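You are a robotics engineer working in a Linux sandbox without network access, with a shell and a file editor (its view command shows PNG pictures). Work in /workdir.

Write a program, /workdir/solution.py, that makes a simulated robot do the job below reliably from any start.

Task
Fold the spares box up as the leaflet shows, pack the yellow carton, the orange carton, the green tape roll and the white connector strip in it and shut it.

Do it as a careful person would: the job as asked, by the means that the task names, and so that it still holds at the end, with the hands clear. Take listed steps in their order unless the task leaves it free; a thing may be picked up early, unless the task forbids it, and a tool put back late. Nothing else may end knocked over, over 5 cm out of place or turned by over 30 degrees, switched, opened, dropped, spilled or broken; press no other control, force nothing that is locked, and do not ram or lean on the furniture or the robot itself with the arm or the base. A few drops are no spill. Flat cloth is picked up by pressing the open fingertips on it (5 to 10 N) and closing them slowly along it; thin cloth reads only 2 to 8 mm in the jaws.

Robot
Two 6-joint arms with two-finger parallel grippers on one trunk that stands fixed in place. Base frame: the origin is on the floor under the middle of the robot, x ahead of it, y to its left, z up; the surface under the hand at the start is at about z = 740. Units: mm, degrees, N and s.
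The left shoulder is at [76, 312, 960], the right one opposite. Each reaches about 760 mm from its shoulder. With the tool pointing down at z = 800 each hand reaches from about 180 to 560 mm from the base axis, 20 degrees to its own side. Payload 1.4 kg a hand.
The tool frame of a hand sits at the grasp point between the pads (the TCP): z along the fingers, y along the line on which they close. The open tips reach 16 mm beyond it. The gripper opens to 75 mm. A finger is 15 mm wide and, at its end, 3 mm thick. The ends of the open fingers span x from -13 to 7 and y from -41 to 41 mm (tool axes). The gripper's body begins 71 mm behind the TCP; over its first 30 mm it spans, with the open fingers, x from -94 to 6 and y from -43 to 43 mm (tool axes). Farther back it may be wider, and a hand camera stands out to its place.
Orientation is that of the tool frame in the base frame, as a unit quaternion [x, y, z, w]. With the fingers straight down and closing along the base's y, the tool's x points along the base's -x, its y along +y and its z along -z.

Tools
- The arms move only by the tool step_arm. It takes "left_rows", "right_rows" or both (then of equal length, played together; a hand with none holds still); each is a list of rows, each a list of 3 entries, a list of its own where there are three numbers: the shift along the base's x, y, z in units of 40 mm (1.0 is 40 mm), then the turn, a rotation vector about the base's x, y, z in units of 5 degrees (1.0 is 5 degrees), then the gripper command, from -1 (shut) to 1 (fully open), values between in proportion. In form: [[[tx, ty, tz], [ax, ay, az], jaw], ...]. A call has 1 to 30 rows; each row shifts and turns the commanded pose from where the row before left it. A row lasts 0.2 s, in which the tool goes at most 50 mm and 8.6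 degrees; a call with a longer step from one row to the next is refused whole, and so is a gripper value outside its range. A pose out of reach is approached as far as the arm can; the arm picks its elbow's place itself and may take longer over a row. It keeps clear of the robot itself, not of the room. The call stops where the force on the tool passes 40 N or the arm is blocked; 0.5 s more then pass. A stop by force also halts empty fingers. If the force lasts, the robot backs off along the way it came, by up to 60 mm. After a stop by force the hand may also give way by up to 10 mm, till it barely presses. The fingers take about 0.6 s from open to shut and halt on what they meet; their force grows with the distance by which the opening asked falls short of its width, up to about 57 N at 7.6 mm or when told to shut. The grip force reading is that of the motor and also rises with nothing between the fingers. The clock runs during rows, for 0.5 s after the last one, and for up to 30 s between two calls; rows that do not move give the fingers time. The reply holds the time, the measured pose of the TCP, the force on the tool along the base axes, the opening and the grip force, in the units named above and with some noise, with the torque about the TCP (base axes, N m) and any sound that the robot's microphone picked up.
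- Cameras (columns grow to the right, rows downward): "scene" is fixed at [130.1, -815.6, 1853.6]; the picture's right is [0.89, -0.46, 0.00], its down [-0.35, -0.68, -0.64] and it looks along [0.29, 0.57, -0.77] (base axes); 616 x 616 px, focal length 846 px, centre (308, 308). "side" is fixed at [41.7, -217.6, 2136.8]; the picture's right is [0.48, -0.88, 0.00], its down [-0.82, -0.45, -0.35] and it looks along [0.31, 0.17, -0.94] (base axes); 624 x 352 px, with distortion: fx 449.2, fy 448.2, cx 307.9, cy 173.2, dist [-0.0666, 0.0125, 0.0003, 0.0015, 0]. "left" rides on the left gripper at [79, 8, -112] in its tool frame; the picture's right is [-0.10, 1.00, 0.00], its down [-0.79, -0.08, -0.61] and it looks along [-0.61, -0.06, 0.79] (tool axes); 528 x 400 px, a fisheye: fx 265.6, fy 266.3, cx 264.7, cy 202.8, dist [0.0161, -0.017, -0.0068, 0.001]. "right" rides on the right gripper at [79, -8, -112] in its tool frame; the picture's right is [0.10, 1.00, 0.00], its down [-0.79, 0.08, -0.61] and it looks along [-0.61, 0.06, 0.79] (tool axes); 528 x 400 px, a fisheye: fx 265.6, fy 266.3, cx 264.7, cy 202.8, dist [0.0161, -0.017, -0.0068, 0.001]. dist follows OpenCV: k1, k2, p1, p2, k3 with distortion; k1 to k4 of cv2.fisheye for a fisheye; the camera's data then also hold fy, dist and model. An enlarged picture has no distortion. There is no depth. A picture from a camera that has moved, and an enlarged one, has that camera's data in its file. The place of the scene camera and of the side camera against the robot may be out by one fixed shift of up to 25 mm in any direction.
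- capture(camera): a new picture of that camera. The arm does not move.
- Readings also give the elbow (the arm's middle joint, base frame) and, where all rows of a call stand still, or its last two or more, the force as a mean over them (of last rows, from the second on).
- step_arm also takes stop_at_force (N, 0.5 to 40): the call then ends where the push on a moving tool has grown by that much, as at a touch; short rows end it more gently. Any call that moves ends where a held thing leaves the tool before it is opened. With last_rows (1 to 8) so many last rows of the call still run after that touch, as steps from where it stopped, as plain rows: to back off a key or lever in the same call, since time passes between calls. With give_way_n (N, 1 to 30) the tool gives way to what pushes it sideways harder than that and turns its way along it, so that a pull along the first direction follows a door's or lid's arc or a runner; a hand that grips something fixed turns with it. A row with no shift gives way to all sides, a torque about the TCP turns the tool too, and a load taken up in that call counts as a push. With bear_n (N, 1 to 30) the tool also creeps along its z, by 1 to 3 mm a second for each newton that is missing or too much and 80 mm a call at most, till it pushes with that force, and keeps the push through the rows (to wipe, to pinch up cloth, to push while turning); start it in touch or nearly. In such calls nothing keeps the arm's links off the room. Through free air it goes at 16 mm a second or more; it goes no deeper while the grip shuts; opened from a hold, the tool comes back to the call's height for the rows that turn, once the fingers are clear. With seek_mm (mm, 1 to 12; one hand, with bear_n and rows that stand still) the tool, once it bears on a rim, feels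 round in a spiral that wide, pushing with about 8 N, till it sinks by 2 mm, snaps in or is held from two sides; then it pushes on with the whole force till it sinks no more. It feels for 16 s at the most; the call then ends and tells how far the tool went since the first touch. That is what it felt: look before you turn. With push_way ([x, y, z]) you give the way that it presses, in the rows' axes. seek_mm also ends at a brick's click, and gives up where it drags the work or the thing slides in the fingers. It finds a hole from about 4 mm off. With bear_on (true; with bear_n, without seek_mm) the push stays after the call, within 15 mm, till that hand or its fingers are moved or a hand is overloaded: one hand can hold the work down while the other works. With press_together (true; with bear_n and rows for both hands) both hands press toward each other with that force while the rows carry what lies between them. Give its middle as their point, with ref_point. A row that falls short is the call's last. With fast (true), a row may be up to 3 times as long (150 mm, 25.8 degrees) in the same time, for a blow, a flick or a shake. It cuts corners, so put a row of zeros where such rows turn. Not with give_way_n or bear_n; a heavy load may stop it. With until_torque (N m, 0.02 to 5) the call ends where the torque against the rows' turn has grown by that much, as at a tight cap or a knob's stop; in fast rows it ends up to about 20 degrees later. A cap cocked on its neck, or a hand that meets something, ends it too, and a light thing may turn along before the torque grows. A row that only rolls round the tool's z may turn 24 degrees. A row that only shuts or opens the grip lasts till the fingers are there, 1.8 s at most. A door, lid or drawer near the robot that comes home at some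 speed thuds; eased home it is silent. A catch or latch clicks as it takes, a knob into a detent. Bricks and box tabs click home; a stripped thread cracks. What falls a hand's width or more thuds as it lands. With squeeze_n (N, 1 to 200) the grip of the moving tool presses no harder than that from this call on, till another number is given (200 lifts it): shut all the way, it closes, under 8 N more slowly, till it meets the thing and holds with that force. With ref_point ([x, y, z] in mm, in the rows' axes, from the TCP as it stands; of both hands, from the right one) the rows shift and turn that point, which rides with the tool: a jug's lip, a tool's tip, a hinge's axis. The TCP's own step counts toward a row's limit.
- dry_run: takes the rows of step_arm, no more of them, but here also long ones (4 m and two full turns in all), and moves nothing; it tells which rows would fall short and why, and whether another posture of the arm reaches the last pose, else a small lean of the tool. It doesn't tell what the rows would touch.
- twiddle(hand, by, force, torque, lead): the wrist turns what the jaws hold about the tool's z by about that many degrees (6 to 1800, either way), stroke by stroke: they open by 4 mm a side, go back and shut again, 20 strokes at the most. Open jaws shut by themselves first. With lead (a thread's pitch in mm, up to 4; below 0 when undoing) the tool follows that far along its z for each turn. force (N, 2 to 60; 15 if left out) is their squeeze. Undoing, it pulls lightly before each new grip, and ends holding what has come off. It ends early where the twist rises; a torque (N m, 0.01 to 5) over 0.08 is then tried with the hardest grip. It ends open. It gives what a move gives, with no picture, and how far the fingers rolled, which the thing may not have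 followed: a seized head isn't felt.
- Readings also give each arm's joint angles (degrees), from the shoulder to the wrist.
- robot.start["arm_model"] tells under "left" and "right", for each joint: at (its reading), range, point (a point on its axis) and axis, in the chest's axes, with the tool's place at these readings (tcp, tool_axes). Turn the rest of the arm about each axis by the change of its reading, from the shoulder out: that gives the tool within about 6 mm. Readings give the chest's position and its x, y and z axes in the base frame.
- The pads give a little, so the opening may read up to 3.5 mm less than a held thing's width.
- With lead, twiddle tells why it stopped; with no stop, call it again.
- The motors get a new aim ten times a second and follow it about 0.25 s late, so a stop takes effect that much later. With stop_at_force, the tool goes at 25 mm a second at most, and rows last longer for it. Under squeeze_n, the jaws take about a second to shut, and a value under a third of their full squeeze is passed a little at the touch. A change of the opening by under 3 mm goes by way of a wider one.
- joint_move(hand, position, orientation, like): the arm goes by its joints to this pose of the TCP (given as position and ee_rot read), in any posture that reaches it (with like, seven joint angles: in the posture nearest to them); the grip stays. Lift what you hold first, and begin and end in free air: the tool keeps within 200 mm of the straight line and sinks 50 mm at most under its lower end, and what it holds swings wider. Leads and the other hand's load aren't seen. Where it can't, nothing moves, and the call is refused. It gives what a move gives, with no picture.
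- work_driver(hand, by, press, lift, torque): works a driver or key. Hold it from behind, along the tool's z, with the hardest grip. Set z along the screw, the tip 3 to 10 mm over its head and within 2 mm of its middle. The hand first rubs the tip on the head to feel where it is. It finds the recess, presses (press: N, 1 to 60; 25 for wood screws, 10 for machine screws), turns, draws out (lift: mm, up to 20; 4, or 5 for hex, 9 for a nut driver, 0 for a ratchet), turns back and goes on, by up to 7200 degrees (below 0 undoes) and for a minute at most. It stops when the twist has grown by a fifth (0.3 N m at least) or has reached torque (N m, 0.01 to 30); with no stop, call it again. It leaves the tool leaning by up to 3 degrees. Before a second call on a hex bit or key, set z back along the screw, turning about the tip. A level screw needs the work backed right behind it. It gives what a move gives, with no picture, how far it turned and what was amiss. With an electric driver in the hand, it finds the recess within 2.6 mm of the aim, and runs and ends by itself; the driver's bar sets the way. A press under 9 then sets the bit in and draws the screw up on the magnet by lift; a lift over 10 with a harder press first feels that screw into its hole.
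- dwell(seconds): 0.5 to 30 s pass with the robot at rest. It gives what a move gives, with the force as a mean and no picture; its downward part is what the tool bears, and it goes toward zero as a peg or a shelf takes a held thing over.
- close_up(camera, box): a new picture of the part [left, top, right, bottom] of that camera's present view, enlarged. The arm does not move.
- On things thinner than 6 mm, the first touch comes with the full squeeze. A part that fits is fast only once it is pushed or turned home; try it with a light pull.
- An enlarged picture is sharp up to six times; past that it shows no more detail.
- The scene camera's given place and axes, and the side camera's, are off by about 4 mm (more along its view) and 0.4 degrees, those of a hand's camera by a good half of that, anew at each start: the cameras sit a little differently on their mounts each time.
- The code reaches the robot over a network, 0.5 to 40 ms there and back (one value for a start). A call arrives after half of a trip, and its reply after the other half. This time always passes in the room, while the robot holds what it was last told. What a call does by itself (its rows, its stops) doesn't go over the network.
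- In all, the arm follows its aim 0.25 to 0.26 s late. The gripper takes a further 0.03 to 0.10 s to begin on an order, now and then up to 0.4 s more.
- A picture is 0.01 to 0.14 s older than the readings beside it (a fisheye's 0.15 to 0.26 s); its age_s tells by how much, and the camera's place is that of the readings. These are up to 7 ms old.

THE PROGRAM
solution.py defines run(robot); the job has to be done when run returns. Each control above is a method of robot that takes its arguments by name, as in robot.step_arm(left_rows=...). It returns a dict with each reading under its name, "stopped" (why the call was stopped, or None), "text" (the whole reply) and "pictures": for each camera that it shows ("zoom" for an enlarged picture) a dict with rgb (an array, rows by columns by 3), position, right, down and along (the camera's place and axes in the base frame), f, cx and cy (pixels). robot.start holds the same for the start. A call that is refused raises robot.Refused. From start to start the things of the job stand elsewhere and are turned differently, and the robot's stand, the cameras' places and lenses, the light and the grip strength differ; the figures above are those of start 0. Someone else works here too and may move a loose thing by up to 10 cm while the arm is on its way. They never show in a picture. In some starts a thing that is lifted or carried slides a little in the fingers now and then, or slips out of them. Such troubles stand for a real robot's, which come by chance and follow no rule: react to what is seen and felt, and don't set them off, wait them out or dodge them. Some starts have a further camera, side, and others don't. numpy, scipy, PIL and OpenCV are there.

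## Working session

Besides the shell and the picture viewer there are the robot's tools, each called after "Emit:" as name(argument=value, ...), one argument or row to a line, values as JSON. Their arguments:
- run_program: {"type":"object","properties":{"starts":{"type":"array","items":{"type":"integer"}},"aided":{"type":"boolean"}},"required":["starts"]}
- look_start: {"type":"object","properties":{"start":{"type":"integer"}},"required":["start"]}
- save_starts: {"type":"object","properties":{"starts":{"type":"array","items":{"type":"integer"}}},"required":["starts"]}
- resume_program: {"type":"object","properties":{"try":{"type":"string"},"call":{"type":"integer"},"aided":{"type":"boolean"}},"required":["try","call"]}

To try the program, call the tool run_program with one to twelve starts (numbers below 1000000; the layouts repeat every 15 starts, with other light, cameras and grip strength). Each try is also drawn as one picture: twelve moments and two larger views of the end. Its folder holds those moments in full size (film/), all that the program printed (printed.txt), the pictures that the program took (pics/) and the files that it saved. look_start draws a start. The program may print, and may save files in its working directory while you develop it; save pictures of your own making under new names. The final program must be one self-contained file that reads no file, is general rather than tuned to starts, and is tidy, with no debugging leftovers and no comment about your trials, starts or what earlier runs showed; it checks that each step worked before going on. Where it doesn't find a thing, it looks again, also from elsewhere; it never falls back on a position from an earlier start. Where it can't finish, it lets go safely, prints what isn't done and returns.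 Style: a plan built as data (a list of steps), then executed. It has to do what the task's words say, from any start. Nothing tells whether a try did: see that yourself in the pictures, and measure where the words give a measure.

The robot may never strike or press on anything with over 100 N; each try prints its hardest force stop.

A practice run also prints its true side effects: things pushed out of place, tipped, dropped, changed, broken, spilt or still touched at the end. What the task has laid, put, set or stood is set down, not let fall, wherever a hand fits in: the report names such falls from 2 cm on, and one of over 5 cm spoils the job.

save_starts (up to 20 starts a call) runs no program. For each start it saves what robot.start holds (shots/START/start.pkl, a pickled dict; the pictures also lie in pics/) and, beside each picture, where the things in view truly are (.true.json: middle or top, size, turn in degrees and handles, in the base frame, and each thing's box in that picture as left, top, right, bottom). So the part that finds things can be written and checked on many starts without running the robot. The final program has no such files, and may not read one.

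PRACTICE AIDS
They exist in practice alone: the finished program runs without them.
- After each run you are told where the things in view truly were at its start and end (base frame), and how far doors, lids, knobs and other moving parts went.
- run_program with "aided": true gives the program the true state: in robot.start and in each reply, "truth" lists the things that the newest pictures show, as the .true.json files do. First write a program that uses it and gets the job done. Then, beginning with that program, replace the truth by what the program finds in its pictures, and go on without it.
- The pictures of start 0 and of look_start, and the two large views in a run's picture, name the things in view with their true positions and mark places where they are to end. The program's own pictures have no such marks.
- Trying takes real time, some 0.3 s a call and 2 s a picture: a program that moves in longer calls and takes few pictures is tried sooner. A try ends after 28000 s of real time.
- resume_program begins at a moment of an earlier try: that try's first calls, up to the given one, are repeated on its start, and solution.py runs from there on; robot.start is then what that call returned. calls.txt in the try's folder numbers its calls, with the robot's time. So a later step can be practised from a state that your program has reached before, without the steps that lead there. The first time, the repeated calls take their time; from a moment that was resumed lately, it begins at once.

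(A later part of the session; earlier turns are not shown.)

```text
truly, at the start (base frame, mm): spares box middle [417.0, -60.0, 741.0], turned -160.0 degrees; yellow carton middle [424.0, 275.0, 749.0], turned 62.0 degrees; spares box inside top [417.0, -62.0, 743.0], turned -160.0 degrees; orange carton middle [338.0, 176.0, 749.0], turned 48.0 degrees; green tape roll middle [539.0, 280.0, 749.0], turned -80.0 degrees; white connector strip middle [645.0, 115.0, 748.0], turned 134.0 degrees; spares box right side middle [313.0, -98.0, 741.0], turned to 0.0 degrees (shut 90.0, open 0.0); spares box right front ear middle [276.0, 3.0, 741.0], turned to -0.0 degrees (shut 90.0, open 0.0); spares box front wall middle [380.0, 39.0, 741.0], turned to -0.0 degrees (shut 90.0, open 0.0); spares box right back ear middle [349.0, -197.0, 741.0], turned to 0.0 degrees (shut 90.0, open 0.0); spares box wall top middle [371.0, 65.0, 741.0], turned to -0.0 degrees (shut 90.0, open 0.0); spares box inner wall middle [361.0, 90.0, 741.0], turned to 0.0 degrees (shut 90.0, open 0.0); spares box back wall middle [453.0, -160.0, 741.0], turned to -0.0 degrees (shut 90.0, open 0.0); new burr middle [400.0, 455.0, 755.0], turned -90.0 degrees; spares box left side middle [520.0, -22.0, 741.0], turned to 0.0 degrees (shut 90.0, open 0.0); spares box left front ear middle [483.0, 79.0, 741.0], turned to -0.0 degrees (shut 90.0, open 0.0)
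truly, at the end (base frame, mm): spares box middle [443.0, 5.0, 741.0], turned -178.0 degrees; yellow carton middle [413.0, 28.0, 752.0], turned 91.0 degrees; spares box inside top [443.0, 3.0, 743.0], turned -178.0 degrees; orange carton middle [470.0, 40.0, 752.0], turned 4.0 degrees; green tape roll middle [426.0, -38.0, 752.0], turned -116.0 degrees; white connector strip middle [496.0, -27.0, 751.0], turned 95.0 degrees; rusty burr middle [355.0, 525.0, 755.0], turned -90.0 degrees; new burr middle [400.0, 455.0, 755.0], turned -90.0 degrees; brass thumb nut middle [355.0, 615.0, 747.0], turned -90.0 degrees; coffee grinder middle [495.0, 615.0, 808.0], turned -90.0 degrees; scrap tray middle [540.0, 450.0, 751.0], turned -90.0 degrees; ring burr middle [355.0, 690.0, 752.0], turned -90.0 degrees; spares box right front ear middle [383.0, 81.0, 766.0], turned to 89.6 degrees (shut 90.0, open 0.0); spares box wall top middle [441.0, 83.0, 789.0], turned to 91.5 degrees (shut 90.0, open 0.0); spares box right back ear middle [386.0, -76.0, 766.0], turned to 89.4 degrees (shut 90.0, open 0.0); spares box front wall middle [441.0, 86.0, 766.0], turned to 89.4 degrees (shut 90.0, open 0.0)
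truly, parts that move: spares box right side turns from 90 (shut) to 0 (open) degrees: 0 at the start, 0 to 136.1 on the way, 89.6 at the end; spares box right front ear turns from 90 (shut) to 0 (open) degrees: -0 at the start, -2.2 to 140.1 on the way, 89.6 at the end; spares box front wall turns from 90 (shut) to 0 (open) degrees: -0 at the start, -1.6 to 90.5 on the way, 89.4 at the end; spares box right back ear turns from 90 (shut) to 0 (open) degrees: 0 at the start, -2.3 to 152.9 on the way, 89.4 at the end; spares box wall top turns from 90 (shut) to 0 (open) degrees: -0 at the start, -2.1 to 97.4 on the way, 91.5 at the end; spares box inner wall turns from 90 (shut) to 0 (open) degrees: 0 at the start, 0 to 111.4 on the way, 87.7 at the end; spares box back wall turns from 90 (shut) to 0 (open) degrees: -0 at the start, -1.1 to 91.1 on the way, 87.6 at the end; spares box left side turns from 90 (shut) to 0 (open) degrees: 0 at the start, 0 to 142.2 on the way, 89.6 at the end
The box is folded, packed and shut.

start 1019: the program ran to its end; ended at 1748 s after 721 calls; force stops 0; side effects: none; picture: runs/150_start1019/film.png
truly, at the start (base frame, mm): spares box middle [443.0, -263.0, 741.0], turned -14.0 degrees; yellow carton middle [357.0, 113.0, 749.0], turned 131.0 degrees; spares box inside top [443.0, -261.0, 743.0], turned -14.0 degrees; orange carton middle [723.0, 91.0, 749.0], turned -16.0 degrees; green tape roll middle [465.0, 114.0, 749.0], turned 155.0 degrees; white connector strip middle [542.0, 188.0, 748.0], turned -163.0 degrees; brass thumb nut middle [355.0, 515.0, 747.0], turned -90.0 degrees; spares box left side middle [335.0, -236.0, 741.0], turned to 0.0 degrees (shut 90.0, open 0.0); rusty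 burr middle [355.0, 425.0, 755.0], turned -90.0 degrees; ring burr middle [355.0, 590.0, 752.0], turned -90.0 degrees; spares box left back ear middle [361.0, -134.0, 741.0], turned to 0.0 degrees (shut 90.0, open 0.0); coffee grinder middle [495.0, 515.0, 808.0], turned -90.0 degrees; spares box back wall middle [468.0, -160.0, 741.0], turned to -0.0 degrees (shut 90.0, open 0.0); spares box left front ear middle [309.0, -341.0, 741.0], turned to -0.0 degrees (shut 90.0, open 0.0); new burr middle [400.0, 355.0, 755.0], turned -90.0 degrees; spares box left lid wing middle [396.0, -36.0, 741.0], turned to 0.0 degrees (shut 90.0, open 0.0)
truly, at the end (base frame, mm): spares box middle [378.0, -170.0, 741.0], turned 1.0 degrees; yellow carton middle [342.0, -202.0, 752.0], turned -180.0 degrees; spares box inside top [378.0, -168.0, 743.0], turned 1.0 degrees; orange carton middle [403.0, -120.0, 752.0], turned 1.0 degrees; green tape roll middle [415.0, -195.0, 752.0], turned 111.0 degrees; white connector strip middle [330.0, -148.0, 751.0], turned -88.0 degrees; rusty burr middle [355.0, 425.0, 755.0], turned -90.0 degrees; brass thumb nut middle [355.0, 515.0, 747.0], turned -90.0 degrees; new burr middle [400.0, 355.0, 755.0], turned -90.0 degrees; spares box left front ear middle [322.0, -249.0, 766.0], turned to 89.6 degrees (shut 90.0, open 0.0); spares box wall top middle [380.0, -248.0, 790.0], turned to 90.5 degrees (shut 90.0, open 0.0); ring burr middle [355.0, 590.0, 752.0], turned -90.0 degrees; spares box front wall middle [380.0, -251.0, 766.0], turned to 89.4 degrees (shut 90.0, open 0.0); spares box inner wall middle [380.0, -244.0, 766.0], turned to 88.7 degrees (shut 90.0, open 0.0); spares box lid flap middle [380.0, -240.0, 766.0], turned to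 85.6 degrees (shut 90.0, open 0.0); coffee grinder middle [495.0, 515.0, 808.0], turned -90.0 degrees
truly, parts that move: spares box left side turns from 90 (shut) to 0 (open) degrees: 0 at the start, 0 to 138.8 on the way, 89.5 at the end; spares box left back ear turns from 90 (shut) to 0 (open) degrees: 0 at the start, -6.3 to 153.2 on the way, 89.4 at the end; spares box back wall turns from 90 (shut) to 0 (open) degrees: -0 at the start, -1.3 to 90.9 on the way, 87.5 at the end; spares box left front ear turns from 90 (shut) to 0 (open) degrees: -0 at the start, -6.1 to 139.3 on the way, 89.6 at the end; spares box left lid wing turns from 90 (shut) to 0 (open) degrees: 0 at the start, 0 to 152.6 on the way, 89.2 at the end; spares box front wall turns from 90 (shut) to 0 (open) degrees: -0 at the start, -0.2 to 90.6 on the way, 89.4 at the end; spares box inner wall turns from 90 (shut) to 0 (open) degrees: 0 at the start, 0 to 112.2 on the way, 88.7 at the end; spares box wall top turns from 90 (shut) to 0 (open) degrees: -0 at the start, -3.1 to 91.2 on the way, 90.5 at the end
The box is folded, packed and shut.

start 1021: the program ran to its end; ended at 1814 s after 744 calls; force stops 4, the hardest at 40 N; side effects: none; picture: runs/150_start1021/film.png
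truly, at the start (base frame, mm): spares box middle [448.0, -332.0, 741.0], turned 18.0 degrees; yellow carton middle [675.0, 52.0, 749.0], turned -114.0 degrees; spares box inside top [448.0, -330.0, 743.0], turned 18.0 degrees; orange carton middle [428.0, 148.0, 749.0], turned -177.0 degrees; green tape roll middle [299.0, 195.0, 749.0], turned 113.0 degrees; white connector strip middle [532.0, -15.0, 748.0], turned 72.0 degrees; spares box left back ear middle [311.0, -265.0, 741.0], turned to 0.0 degrees (shut 90.0, open 0.0); spares box back wall middle [416.0, -231.0, 741.0], turned to -0.0 degrees (shut 90.0, open 0.0); spares box left side middle [343.0, -366.0, 741.0], turned to 0.0 degrees (shut 90.0, open 0.0); spares box left lid wing middle [289.0, -163.0, 741.0], turned to 0.0 degrees (shut 90.0, open 0.0); spares box lid middle [385.0, -135.0, 741.0], turned to 0.0 degrees (shut 90.0, open 0.0); brass thumb nut middle [305.0, 415.0, 747.0], turned -90.0 degrees; ring burr middle [305.0, 490.0, 752.0], turned -90.0 degrees; coffee grinder middle [445.0, 415.0, 808.0], turned -90.0 degrees; rusty burr middle [305.0, 325.0, 755.0], turned -90.0 degrees; spares box right back ear middle [521.0, -198.0, 741.0], turned to 0.0 degrees (shut 90.0, open 0.0)
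truly, at the end (base frame, mm): spares box middle [324.0, -192.0, 741.0], turned 2.0 degrees; yellow carton middle [286.0, -224.0, 752.0], turned 3.0 degrees; spares box inside top [324.0, -191.0, 743.0], turned 2.0 degrees; orange carton middle [347.0, -146.0, 752.0], turned -179.0 degrees; green tape roll middle [359.0, -210.0, 752.0], turned -59.0 degrees; white connector strip middle [273.0, -163.0, 751.0], turned 90.0 degrees; brass thumb nut middle [305.0, 415.0, 747.0], turned -90.0 degrees; ring burr middle [305.0, 490.0, 752.0], turned -90.0 degrees; rusty burr middle [305.0, 325.0, 755.0], turned -90.0 degrees; spares box wall top middle [326.0, -271.0, 789.0], turned to 93.0 degrees (shut 90.0, open 0.0); coffee grinder middle [445.0, 415.0, 808.0], turned -90.0 degrees; spares box left front ear middle [269.0, -272.0, 766.0], turned to 89.6 degrees (shut 90.0, open 0.0); spares box front wall middle [326.0, -274.0, 766.0], turned to 89.4 degrees (shut 90.0, open 0.0); spares box inner wall middle [326.0, -267.0, 766.0], turned to 86.2 degrees (shut 90.0, open 0.0); spares box lid flap middle [326.0, -262.0, 764.0], turned to 85.0 degrees (shut 90.0, open 0.0); new burr middle [350.0, 255.0, 755.0], turned -90.0 degrees
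truly, parts that move: spares box left back ear turns from 90 (shut) to 0 (open) degrees: 0 at the start, -12 to 152.4 on the way, 89.4 at the end; spares box back wall turns from 90 (shut) to 0 (open) degrees: -0 at the start, -2.1 to 91.2 on the way, 87.5 at the end; spares box left side turns from 90 (shut) to 0 (open) degrees: 0 at the start, 0 to 141.8 on the way, 89.6 at the end; spares box left lid wing turns from 90 (shut) to 0 (open) degrees: 0 at the start, 0 to 159.5 on the way, 94.3 at the end; spares box lid turns from 90 (shut) to 0 (open) degrees: 0 at the start, -0.2 to 94.7 on the way, 94.6 at the end; spares box right back ear turns from 90 (shut) to 0 (open) degrees: 0 at the start, -9.1 to 151.7 on the way, 89.4 at the end; spares box left front ear turns from 90 (shut) to 0 (open) degrees: -0 at the start, -11.7 to 140.4 on the way, 89.6 at the end; spares box front wall turns from 90 (shut) to 0 (open) degrees: -0 at the start, -2.2 to 90.6 on the way, 89.4 at the end
The box is folded, packed and shut.

start 1022: the program ran to its end; ended at 1852 s after 770 calls; force stops 2, the hardest at 40 N; side effects: none; picture: runs/150_start1022/film.png
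truly, at the start (base frame, mm): spares box middle [483.0, -224.0, 741.0], turned -3.0 degrees; yellow carton middle [523.0, 201.0, 749.0], turned 176.0 degrees; spares box inside top [483.0, -223.0, 743.0], turned -3.0 degrees; orange carton middle [554.0, 128.0, 749.0], turned 44.0 degrees; green tape roll middle [410.0, 133.0, 749.0], turned 123.0 degrees; white connector strip middle [742.0, 197.0, 748.0], turned 1.0 degrees; spares box left back ear middle [377.0, -114.0, 741.0], turned to 0.0 degrees (shut 90.0, open 0.0); new burr middle [400.0, 305.0, 755.0], turned -90.0 degrees; spares box left lid wing middle [392.0, -10.0, 741.0], turned to 0.0 degrees (shut 90.0, open 0.0); spares box left side middle [372.0, -219.0, 741.0], turned to 0.0 degrees (shut 90.0, open 0.0); spares box lid flap middle [497.0, 78.0, 741.0], turned to 0.0 degrees (shut 90.0, open 0.0); rusty burr middle [355.0, 375.0, 755.0], turned -90.0 degrees; spares box back wall middle [488.0, -119.0, 741.0], turned to -0.0 degrees (shut 90.0, open 0.0); spares box lid middle [492.0, -18.0, 741.0], turned to 0.0 degrees (shut 90.0, open 0.0); spares box left front ear middle [368.0, -326.0, 741.0], turned to -0.0 degrees (shut 90.0, open 0.0); scrap tray middle [540.0, 300.0, 751.0], turned -90.0 degrees
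truly, at the end (base frame, mm): spares box middle [396.0, -138.0, 741.0], turned 9.0 degrees; yellow carton middle [368.0, -177.0, 752.0], turned -170.0 degrees; spares box inside top [396.0, -137.0, 743.0], turned 9.0 degrees; orange carton middle [346.0, -106.0, 752.0], turned -79.0 degrees; green tape roll middle [433.0, -157.0, 752.0], turned 125.0 degrees; white connector strip middle [407.0, -94.0, 751.0], turned -169.0 degrees; brass thumb nut middle [355.0, 465.0, 747.0], turned -90.0 degrees; rusty burr middle [355.0, 375.0, 755.0], turned -90.0 degrees; ring burr middle [355.0, 540.0, 752.0], turned -90.0 degrees; new burr middle [400.0, 305.0, 755.0], turned -90.0 degrees; spares box left front ear middle [352.0, -225.0, 765.0], turned to 89.6 degrees (shut 90.0, open 0.0); spares box wall top middle [409.0, -216.0, 790.0], turned to 89.5 degrees (shut 90.0, open 0.0); coffee grinder middle [495.0, 465.0, 808.0], turned -90.0 degrees; spares box front wall middle [409.0, -219.0, 766.0], turned to 89.4 degrees (shut 90.0, open 0.0); spares box inner wall middle [408.0, -212.0, 766.0], turned to 89.7 degrees (shut 90.0, open 0.0); spares box lid flap middle [407.0, -208.0, 766.0], turned to 85.5 degrees (shut 90.0, open 0.0)
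truly, parts that move: spares box left back ear turns from 90 (shut) to 0 (open) degrees: 0 at the start, -6.8 to 153.8 on the way, 89.4 at the end; spares box left lid wing turns from 90 (shut) to 0 (open) degrees: 0 at the start, 0 to 157 on the way, 91.6 at the end; spares box left side turns from 90 (shut) to 0 (open) degrees: 0 at the start, 0 to 139.4 on the way, 90.2 at the end; spares box lid flap turns from 90 (shut) to 0 (open) degrees: 0 at the start, 0 to 111.4 on the way, 85.5 at the end; spares box back wall turns from 90 (shut) to 0 (open) degrees: -0 at the start, -4.5 to 90.8 on the way, 87.5 at the end; spares box lid turns from 90 (shut) to 0 (open) degrees: 0 at the start, -1.8 to 94.1 on the way, 94.1 at the end; spares box left front ear turns from 90 (shut) to 0 (open) degrees: -0 at the start, -6.7 to 139.3 on the way, 89.6 at the end; spares box inner wall turns from 90 (shut) to 0 (open) degrees: 0 at the start, -0.3 to 110.5 on the way, 89.7 at the end
The box is folded, packed and shut.

start 1023: the program ran to its end; ended at 1694 s after 706 calls; force stops 0; side effects: none; picture: runs/150_start1023/film.png
truly, at the start (base frame, mm): spares box middle [499.0, -97.0, 741.0], turned 148.0 degrees; yellow carton middle [413.0, 240.0, 749.0], turned 50.0 degrees; spares box inside top [499.0, -98.0, 743.0], turned 148.0 degrees; orange carton middle [531.0, 209.0, 749.0], turned 5.0 degrees; green tape roll middle [404.0, 168.0, 749.0], turned -93.0 degrees; white connector strip middle [597.0, 140.0, 748.0], turned 124.0 degrees; new burr middle [400.0, 405.0, 755.0], turned -90.0 degrees; spares box right back ear middle [350.0, -128.0, 741.0], turned to 0.0 degrees (shut 90.0, open 0.0); spares box right lid wing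 middle [304.0, -222.0, 741.0], turned to 0.0 degrees (shut 90.0, open 0.0); spares box right front ear middle [462.0, 53.0, 741.0], turned to -0.0 degrees (shut 90.0, open 0.0); spares box right side middle [405.0, -39.0, 741.0], turned to 0.0 degrees (shut 90.0, open 0.0); rusty burr middle [355.0, 475.0, 755.0], turned -90.0 degrees; spares box back wall middle [444.0, -187.0, 741.0], turned to -0.0 degrees (shut 90.0, open 0.0); scrap tray middle [540.0, 400.0, 751.0], turned -90.0 degrees; spares box lid middle [391.0, -272.0, 741.0], turned to 0.0 degrees (shut 90.0, open 0.0); spares box inner wall middle [583.0, 40.0, 741.0], turned to 0.0 degrees (shut 90.0, open 0.0)
truly, at the end (base frame, mm): spares box middle [433.0, 31.0, 741.0], turned 179.0 degrees; yellow carton middle [391.0, 54.0, 752.0], turned -90.0 degrees; spares box inside top [433.0, 29.0, 743.0], turned 179.0 degrees; orange carton middle [460.0, 65.0, 752.0], turned -1.0 degrees; green tape roll middle [411.0, -10.0, 752.0], turned -79.0 degrees; white connector strip middle [484.0, -5.0, 751.0], turned 88.0 degrees; rusty burr middle [355.0, 475.0, 755.0], turned -90.0 degrees; new burr middle [400.0, 405.0, 755.0], turned -90.0 degrees; brass thumb nut middle [355.0, 565.0, 747.0], turned -90.0 degrees; ring burr middle [355.0, 640.0, 752.0], turned -90.0 degrees; coffee grinder middle [495.0, 565.0, 808.0], turned -90.0 degrees; scrap tray middle [540.0, 400.0, 751.0], turned -90.0 degrees; spares box right front ear middle [377.0, 111.0, 766.0], turned to 89.6 degrees (shut 90.0, open 0.0); spares box wall top middle [435.0, 110.0, 789.0], turned to 91.3 degrees (shut 90.0, open 0.0); spares box front wall middle [435.0, 113.0, 766.0], turned to 89.4 degrees (shut 90.0, open 0.0); spares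 box inner wall middle [435.0, 106.0, 766.0], turned to 87.8 degrees (shut 90.0, open 0.0)
truly, parts that move: spares box right back ear turns from 90 (shut) to 0 (open) degrees: 0 at the start, -11.7 to 153.2 on the way, 89.4 at the end; spares box right lid wing turns from 90 (shut) to 0 (open) degrees: 0 at the start, 0 to 164.8 on the way, 96.9 at the end; spares box right front ear turns from 90 (shut) to 0 (open) degrees: -0 at the start, -11.5 to 139.6 on the way, 89.6 at the end; spares box right side turns from 90 (shut) to 0 (open) degrees: 0 at the start, 0 to 141.7 on the way, 89.7 at the end; spares box back wall turns from 90 (shut) to 0 (open) degrees: -0 at the start, -0.6 to 91.1 on the way, 87.6 at the end; spares box lid turns from 90 (shut) to 0 (open) degrees: 0 at the start, -0.6 to 95 on the way, 94.9 at the end; spares box inner wall turns from 90 (shut) to 0 (open) degrees: 0 at the start, 0 to 110.8 on the way, 87.8 at the end; spares box lid flap turns from 90 (shut) to 0 (open) degrees: 0 at the start, 0 to 129.8 on the way, 84.8 at the end
The box is folded, packed and shut.

start 1024: the program ran to its end; ended at 1781 s after 755 calls; force stops 0; side effects: none; picture: runs/150_start1024/film.png
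truly, at the start (base frame, mm): spares box middle [515.0, -170.0, 741.0], turned 167.0 degrees; yellow carton middle [491.0, 222.0, 749.0], turned 39.0 degrees; spares box inside top [515.0, -172.0, 743.0], turned 167.0 degrees; orange carton middle [463.0, 66.0, 749.0], turned -63.0 degrees; green tape roll middle [603.0, 177.0, 749.0], turned 12.0 degrees; white connector strip middle [623.0, 52.0, 748.0], turned 62.0 degrees; spares box right side middle [408.0, -145.0, 741.0], turned to 0.0 degrees (shut 90.0, open 0.0); rusty burr middle [405.0, 425.0, 755.0], turned -90.0 degrees; spares box right back ear middle [384.0, -247.0, 741.0], turned to 0.0 degrees (shut 90.0, open 0.0); brass thumb nut middle [405.0, 515.0, 747.0], turned -90.0 degrees; spares box right front ear middle [433.0, -40.0, 741.0], turned to -0.0 degrees (shut 90.0, open 0.0); ring burr middle [405.0, 590.0, 752.0], turned -90.0 degrees; new burr middle [450.0, 355.0, 755.0], turned -90.0 degrees; spares box right lid wing middle [369.0, -351.0, 741.0], turned to 0.0 degrees (shut 90.0, open 0.0); spares box back wall middle [491.0, -273.0, 741.0], turned to -0.0 degrees (shut 90.0, open 0.0); spares box front wall middle [540.0, -67.0, 741.0], turned to -0.0 degrees (shut 90.0, open 0.0)
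truly, at the end (base frame, mm): spares box middle [459.0, 44.0, 741.0], turned 174.0 degrees; yellow carton middle [502.0, 70.0, 752.0], turned -4.0 degrees; spares box inside top [459.0, 42.0, 743.0], turned 174.0 degrees; orange carton middle [417.0, 71.0, 752.0], turned 83.0 degrees; green tape roll middle [497.0, 0.0, 752.0], turned -6.0 degrees; white connector strip middle [428.0, -3.0, 751.0], turned -7.0 degrees; rusty burr middle [405.0, 425.0, 755.0], turned -90.0 degrees; brass thumb nut middle [405.0, 515.0, 747.0], turned -90.0 degrees; new burr middle [450.0, 355.0, 755.0], turned -90.0 degrees; ring burr middle [405.0, 590.0, 752.0], turned -90.0 degrees; coffee grinder middle [545.0, 515.0, 808.0], turned -90.0 degrees; spares box right front ear middle [410.0, 128.0, 765.0], turned to 89.6 degrees (shut 90.0, open 0.0); scrap tray middle [590.0, 350.0, 751.0], turned -90.0 degrees; spares box wall top middle [467.0, 122.0, 789.0], turned to 91.0 degrees (shut 90.0, open 0.0); spares box front wall middle [467.0, 125.0, 766.0], turned to 89.4 degrees (shut 90.0, open 0.0); spares box inner wall middle [466.0, 118.0, 766.0], turned to 88.1 degrees (shut 90.0, open 0.0)
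truly, parts that move: spares box right side turns from 90 (shut) to 0 (open) degrees: 0 at the start, 0 to 137.4 on the way, 90.4 at the end; spares box right back ear turns from 90 (shut) to 0 (open) degrees: 0 at the start, -4.1 to 153.8 on the way, 89.4 at the end; spares box right front ear turns from 90 (shut) to 0 (open) degrees: -0 at the start, -3.9 to 139.6 on the way, 89.6 at the end; spares box right lid wing turns from 90 (shut) to 0 (open) degrees: 0 at the start, 0 to 157.1 on the way, 92.3 at the end; spares box back wall turns from 90 (shut) to 0 (open) degrees: -0 at the start, -1.1 to 91.1 on the way, 87.4 at the end; spares box front wall turns from 90 (shut) to 0 (open) degrees: -0 at the start, -6.4 to 90.6 on the way, 89.4 at the end; spares box lid flap turns from 90 (shut) to 0 (open) degrees: 0 at the start, 0 to 125.3 on the way, 86.2 at the end; spares box lid turns from 90 (shut) to 0 (open) degrees: 0 at the start, -0.4 to 93.5 on the way, 93.4 at the end
The box is folded, packed and shut.
```

```bash
cd /workdir/runs; ls 150_start1014 150_start1014/film | tr '\n' ' '; echo; ls 150_start1014/pics | grep png | tail -24 | tr '\n' ' '; echo; ls 150_start1017/pics | grep png | tail -26 | tr '\n' ' '; python3 -c "
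import cv2; print(cv2.imread('150_start1014/film.png').shape)"
```

```text
150_start1014: calls.txt film film.png pics printed.txt solution.py  150_start1014/film: 00_0s.png 01_49s.png 02_116s.png 03_173s.png 04_258s.png 05_416s.png 06_580s.png 07_894s.png 08_1048s.png 09_1228s.png 10_1520s.png 11_1692s.png 
582_right.png 584_right.png 587_right.png 589_right.png 600_right.png 608_right.png 611_right.png 621_right.png 629_right.png 631_right.png 635_left.png 652_left.png 655_right.png 664_right.png 673_right.png 675_right.png 680_right.png 683_right.png 685_left.png 710_left.png 713_right.png 715_left.png 747_right.png 767_left.png 
574_left.png 583_left.png 585_left.png 596_left.png 604_left.png 606_left.png 608_left.png 617_left.png 625_left.png 628_left.png 639_left.png 647_left.png 649_left.png 652_left.png 668_left.png 670_left.png 680_left.png 688_left.png 690_left.png 694_right.png 696_left.png 721_left.png 724_right.png 726_left.png 759_right.png 781_left.png (1000, 1280, 3)
```

View /workdir/runs/150_start1018/film.png

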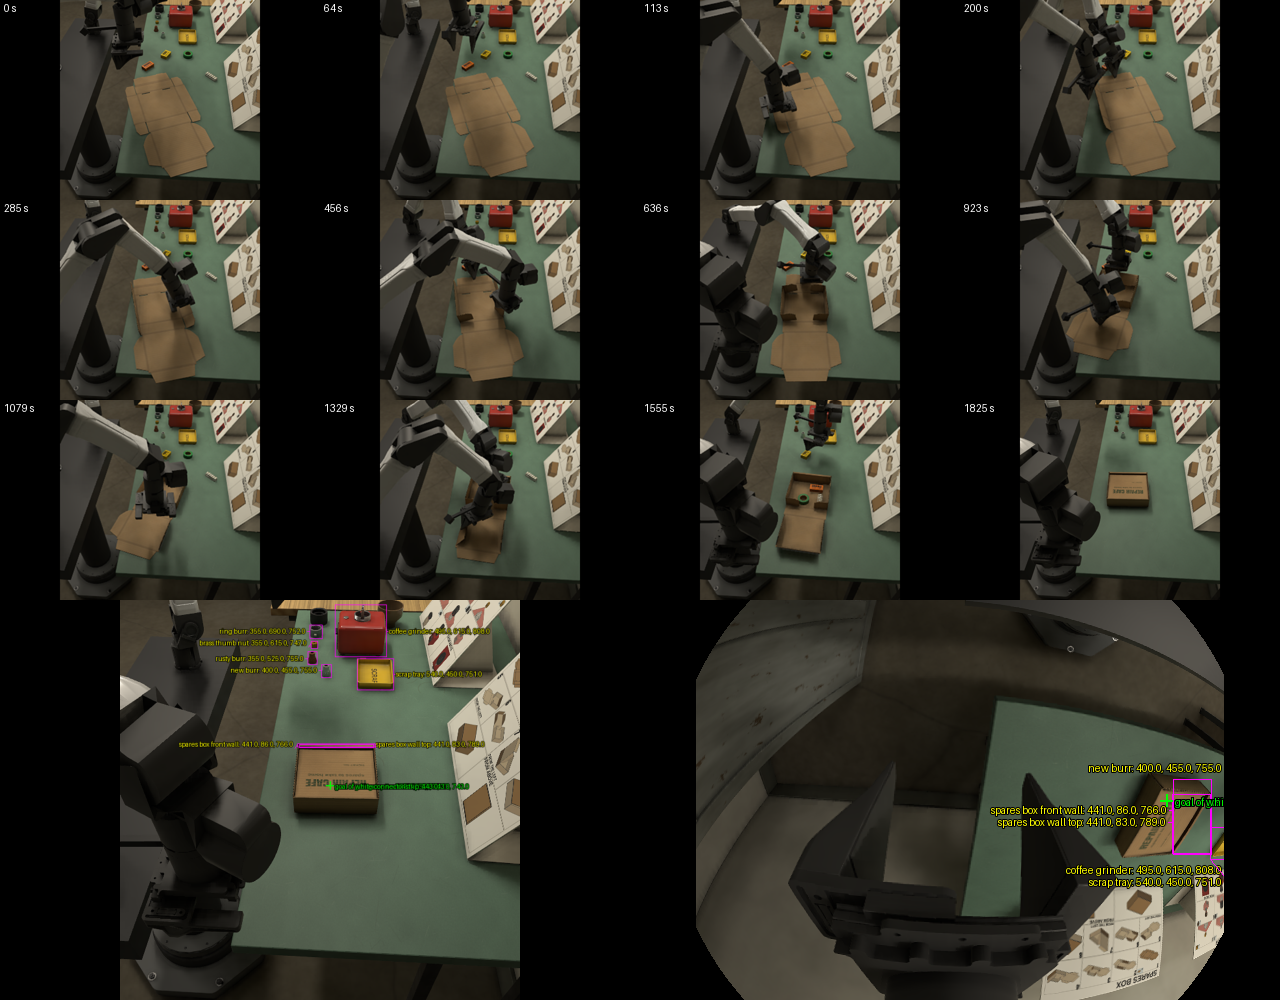

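```bash
cd /workdir/runs; python3 - <<'EOF'
import cv2,glob,numpy as np
def tile(f,t,S=300):
    i=cv2.resize(cv2.imread(f),(S,S*400//528),interpolation=cv2.INTER_AREA); i=(255*(i/255.)**.7).astype('u1'); cv2.putText(i,t,(3,14),0,.5,(0,255,255),1); return i
def grid(ims,c,name):
    ims+=[ims[0]*0]*(-len(ims)%c); cv2.imwrite(name,np.vstack([np.hstack(ims[i:i+c]) for i in range(0,len(ims),c)]))
num=lambda f:int(f.split('/')[-1].split('_')[0])
grid([tile(max(glob.glob(d+'/pics/*.png'),key=num),d[-4:]) for d in sorted(glob.glob('150_*'))],4,'/workdir/dev/a.png')
grid([tile(glob.glob(f'150_start{s}/pics/{n}_*.png')[0],f'{s}:{n}') for s,ns in ((1014,(675,710)),(1017,(583,585,604,606,608,625,628,647,649,690))) for n in ns],4,'/workdir/dev/b.png')
EOF
```

```text
(no output)
```

View /workdir/dev/a.png

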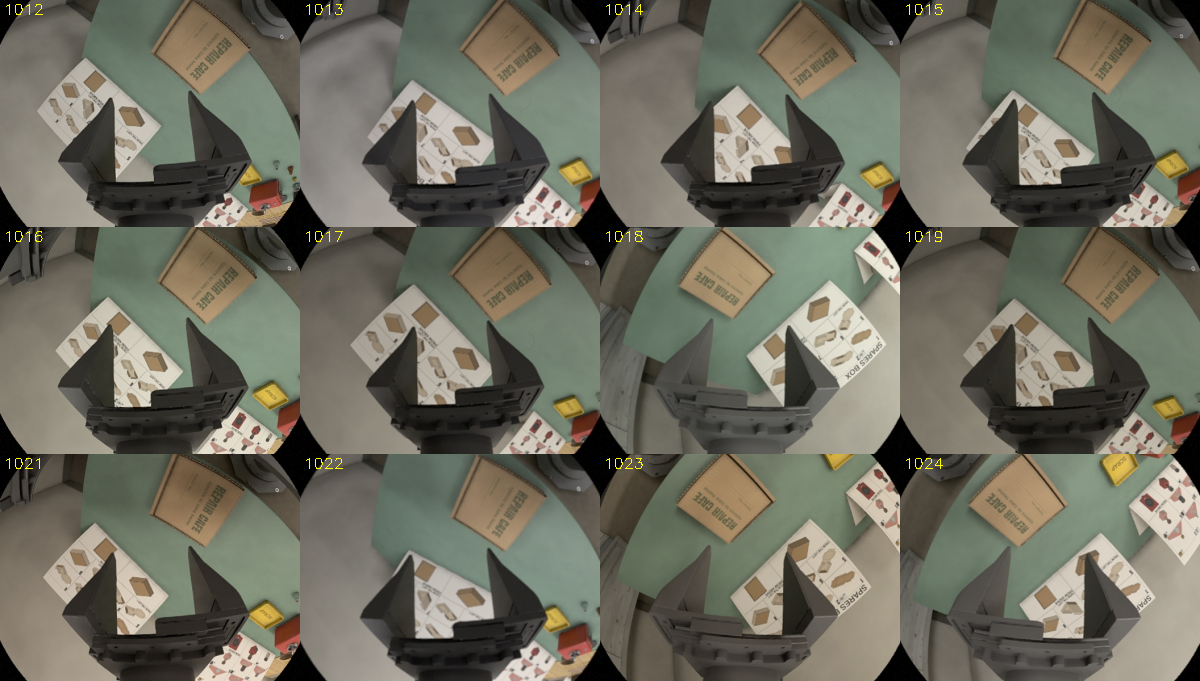

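View /workdir/dev/b.png

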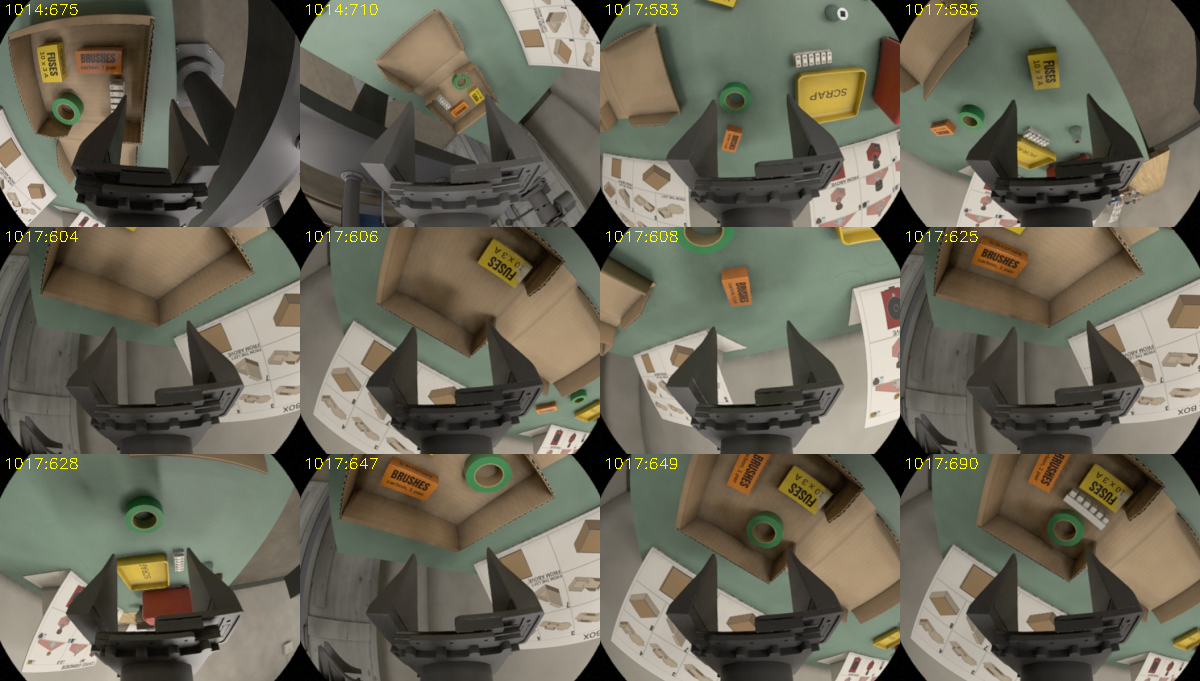

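```bash
cd /workdir; cmp /tmp/final_v2.py solution.py && echo same; wc -l solution.py; python -m py_compile solution.py && echo compiles; grep -nE "open\(|pickle|np\.load|imread|imwrite|\.save\(|truth|^import|^from" solution.py; grep -niE "\b(trial|earlier run|start [0-9]|debug|todo)" solution.py; tail -90 solution.py
```

```text
same
2271 solution.py
compiles
6:import contextlib
7:import copy
8:import functools
9:import itertools
10:import math
11:import re
12:from collections import Counter, namedtuple
14:import cv2
15:import numpy as np
16:from scipy import ndimage, optimize
17:from scipy.spatial.distance import cdist
521:        """Move to the best of many random guesses, so that the fit starts near the truth."""
            return carry(cell, *move)
    raise Failed('there is no place for the box from which the step can be done')


# ---------------------------------------------------------------- the steps

def fold(cell, names, least, ways_for):
    """Work on the panels until each is seen to stay at its least angle or more."""
    for done in itertools.count():
        due = [name for name, angle in zip(names, np.resize(least, len(names))) if cell.belief.bend(name) < angle]
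        if not due:
            return
        if done == 5 * len(names):
            raise Failed(f'the {due[0]} does not stay folded')
        while not cell.perform([way for name in due for way in ways_for(cell.belief, name)]):
            put_aside(cell)


def recheck(cell, names, least, ways_for):
    """Measure panels anew that later work may have brushed, and fold them again if need be."""
    for name in names:
        cell.in_work = (name,)
        cell.reassess()
    fold(cell, names, least, ways_for)


def pack(cell):
    """Set the spares down in the box, first bringing nearer those that no hand can take there."""
    cell.park()
    search_table(cell)
    for _ in range(5 * len(SPARES)):
        if not cell.loose:
            return
        if move := next_carry(cell):
            carry(cell, *move)
        elif not (any(draw_nearer(cell, name) for name in list(cell.loose)) or
                  any(cell.slide_box(lambda place: next_carry(cell.with_box_at(place), need), 0) for need in (7, 1))):
            cell.table.berth = max(cell.table.berth - 4, -2)
            raise Failed(f'no hand can take the {next(iter(cell.loose))}')
    raise Failed('the spares do not stay in the hand')


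def recover(cell):
    """Let go of everything and take both hands away."""
    for hand in sorted(SIDE, key=lambda hand: hand == cell.holder):
        with contextlib.suppress(Failed):
            cell.arms[hand].withdraw()
    cell.holder = None


Step = namedtuple('Step', 'task action arguments', defaults=((),))
PLAN = [
    Step('find the blank and the spares', Cell.survey),
    Step('fold both sides up', fold, (SIDES, 79, functools.partial(raise_ways, fold=150))),
    Step('turn the four ears in', fold, (EARS, (68, 68, 82, 82), ear_ways)),
    Step('lift the edge of the inner wall', fold, (['inner wall'], 17, functools.partial(raise_ways, fold=48))),
    Step('raise the front wall', fold, (['front wall'], 35, front_wall_ways)),
    Step('bend the wall top over', fold, (['inner wall'], 45, wall_top_ways)),
    Step('roll the inner wall in until its tabs hold', fold, (['front wall'], 84, inner_wall_ways)),
    Step('fold the lid wings up', fold, (WINGS, 89, wing_ways)),
    Step('fold the lid flap up', fold, (['lid flap'], 52, functools.partial(raise_ways, fold=105))),
    Step('see that both wings still stand upright', recheck, (WINGS, 86, wing_ways)),
    Step('pack the four spares', pack),
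    Step('raise the back wall and the lid', fold, (['lid'], 18, back_wall_ways)),
    Step('shut the lid with its wings and its flap inside', fold, (['lid'], 177, lid_ways)),
    Step('take the hands away', Cell.park),
]


def attempt(cell, step, tries=5):
    """Do a step, starting anew after a mishap. Gives what went wrong if it stays undone."""
    for again in range(tries):
        try:
            if again and cell.table:
                cell.reassess()
            return step.action(cell, *step.arguments)
        except (Failed, cell.robot.Refused, np.linalg.LinAlgError, cv2.error) as mishap:
            reason = str(mishap)
            recover(cell)
    return reason


def run(robot):
    cell = Cell(robot)
    for number, step in enumerate(PLAN):
        reason = attempt(cell, step)
        if reason:
            print(f'Stopped because {reason}. Not done:', '; '.join(left.task for left in PLAN[number:]))
            return
    print('The box is folded, packed and shut.')
```

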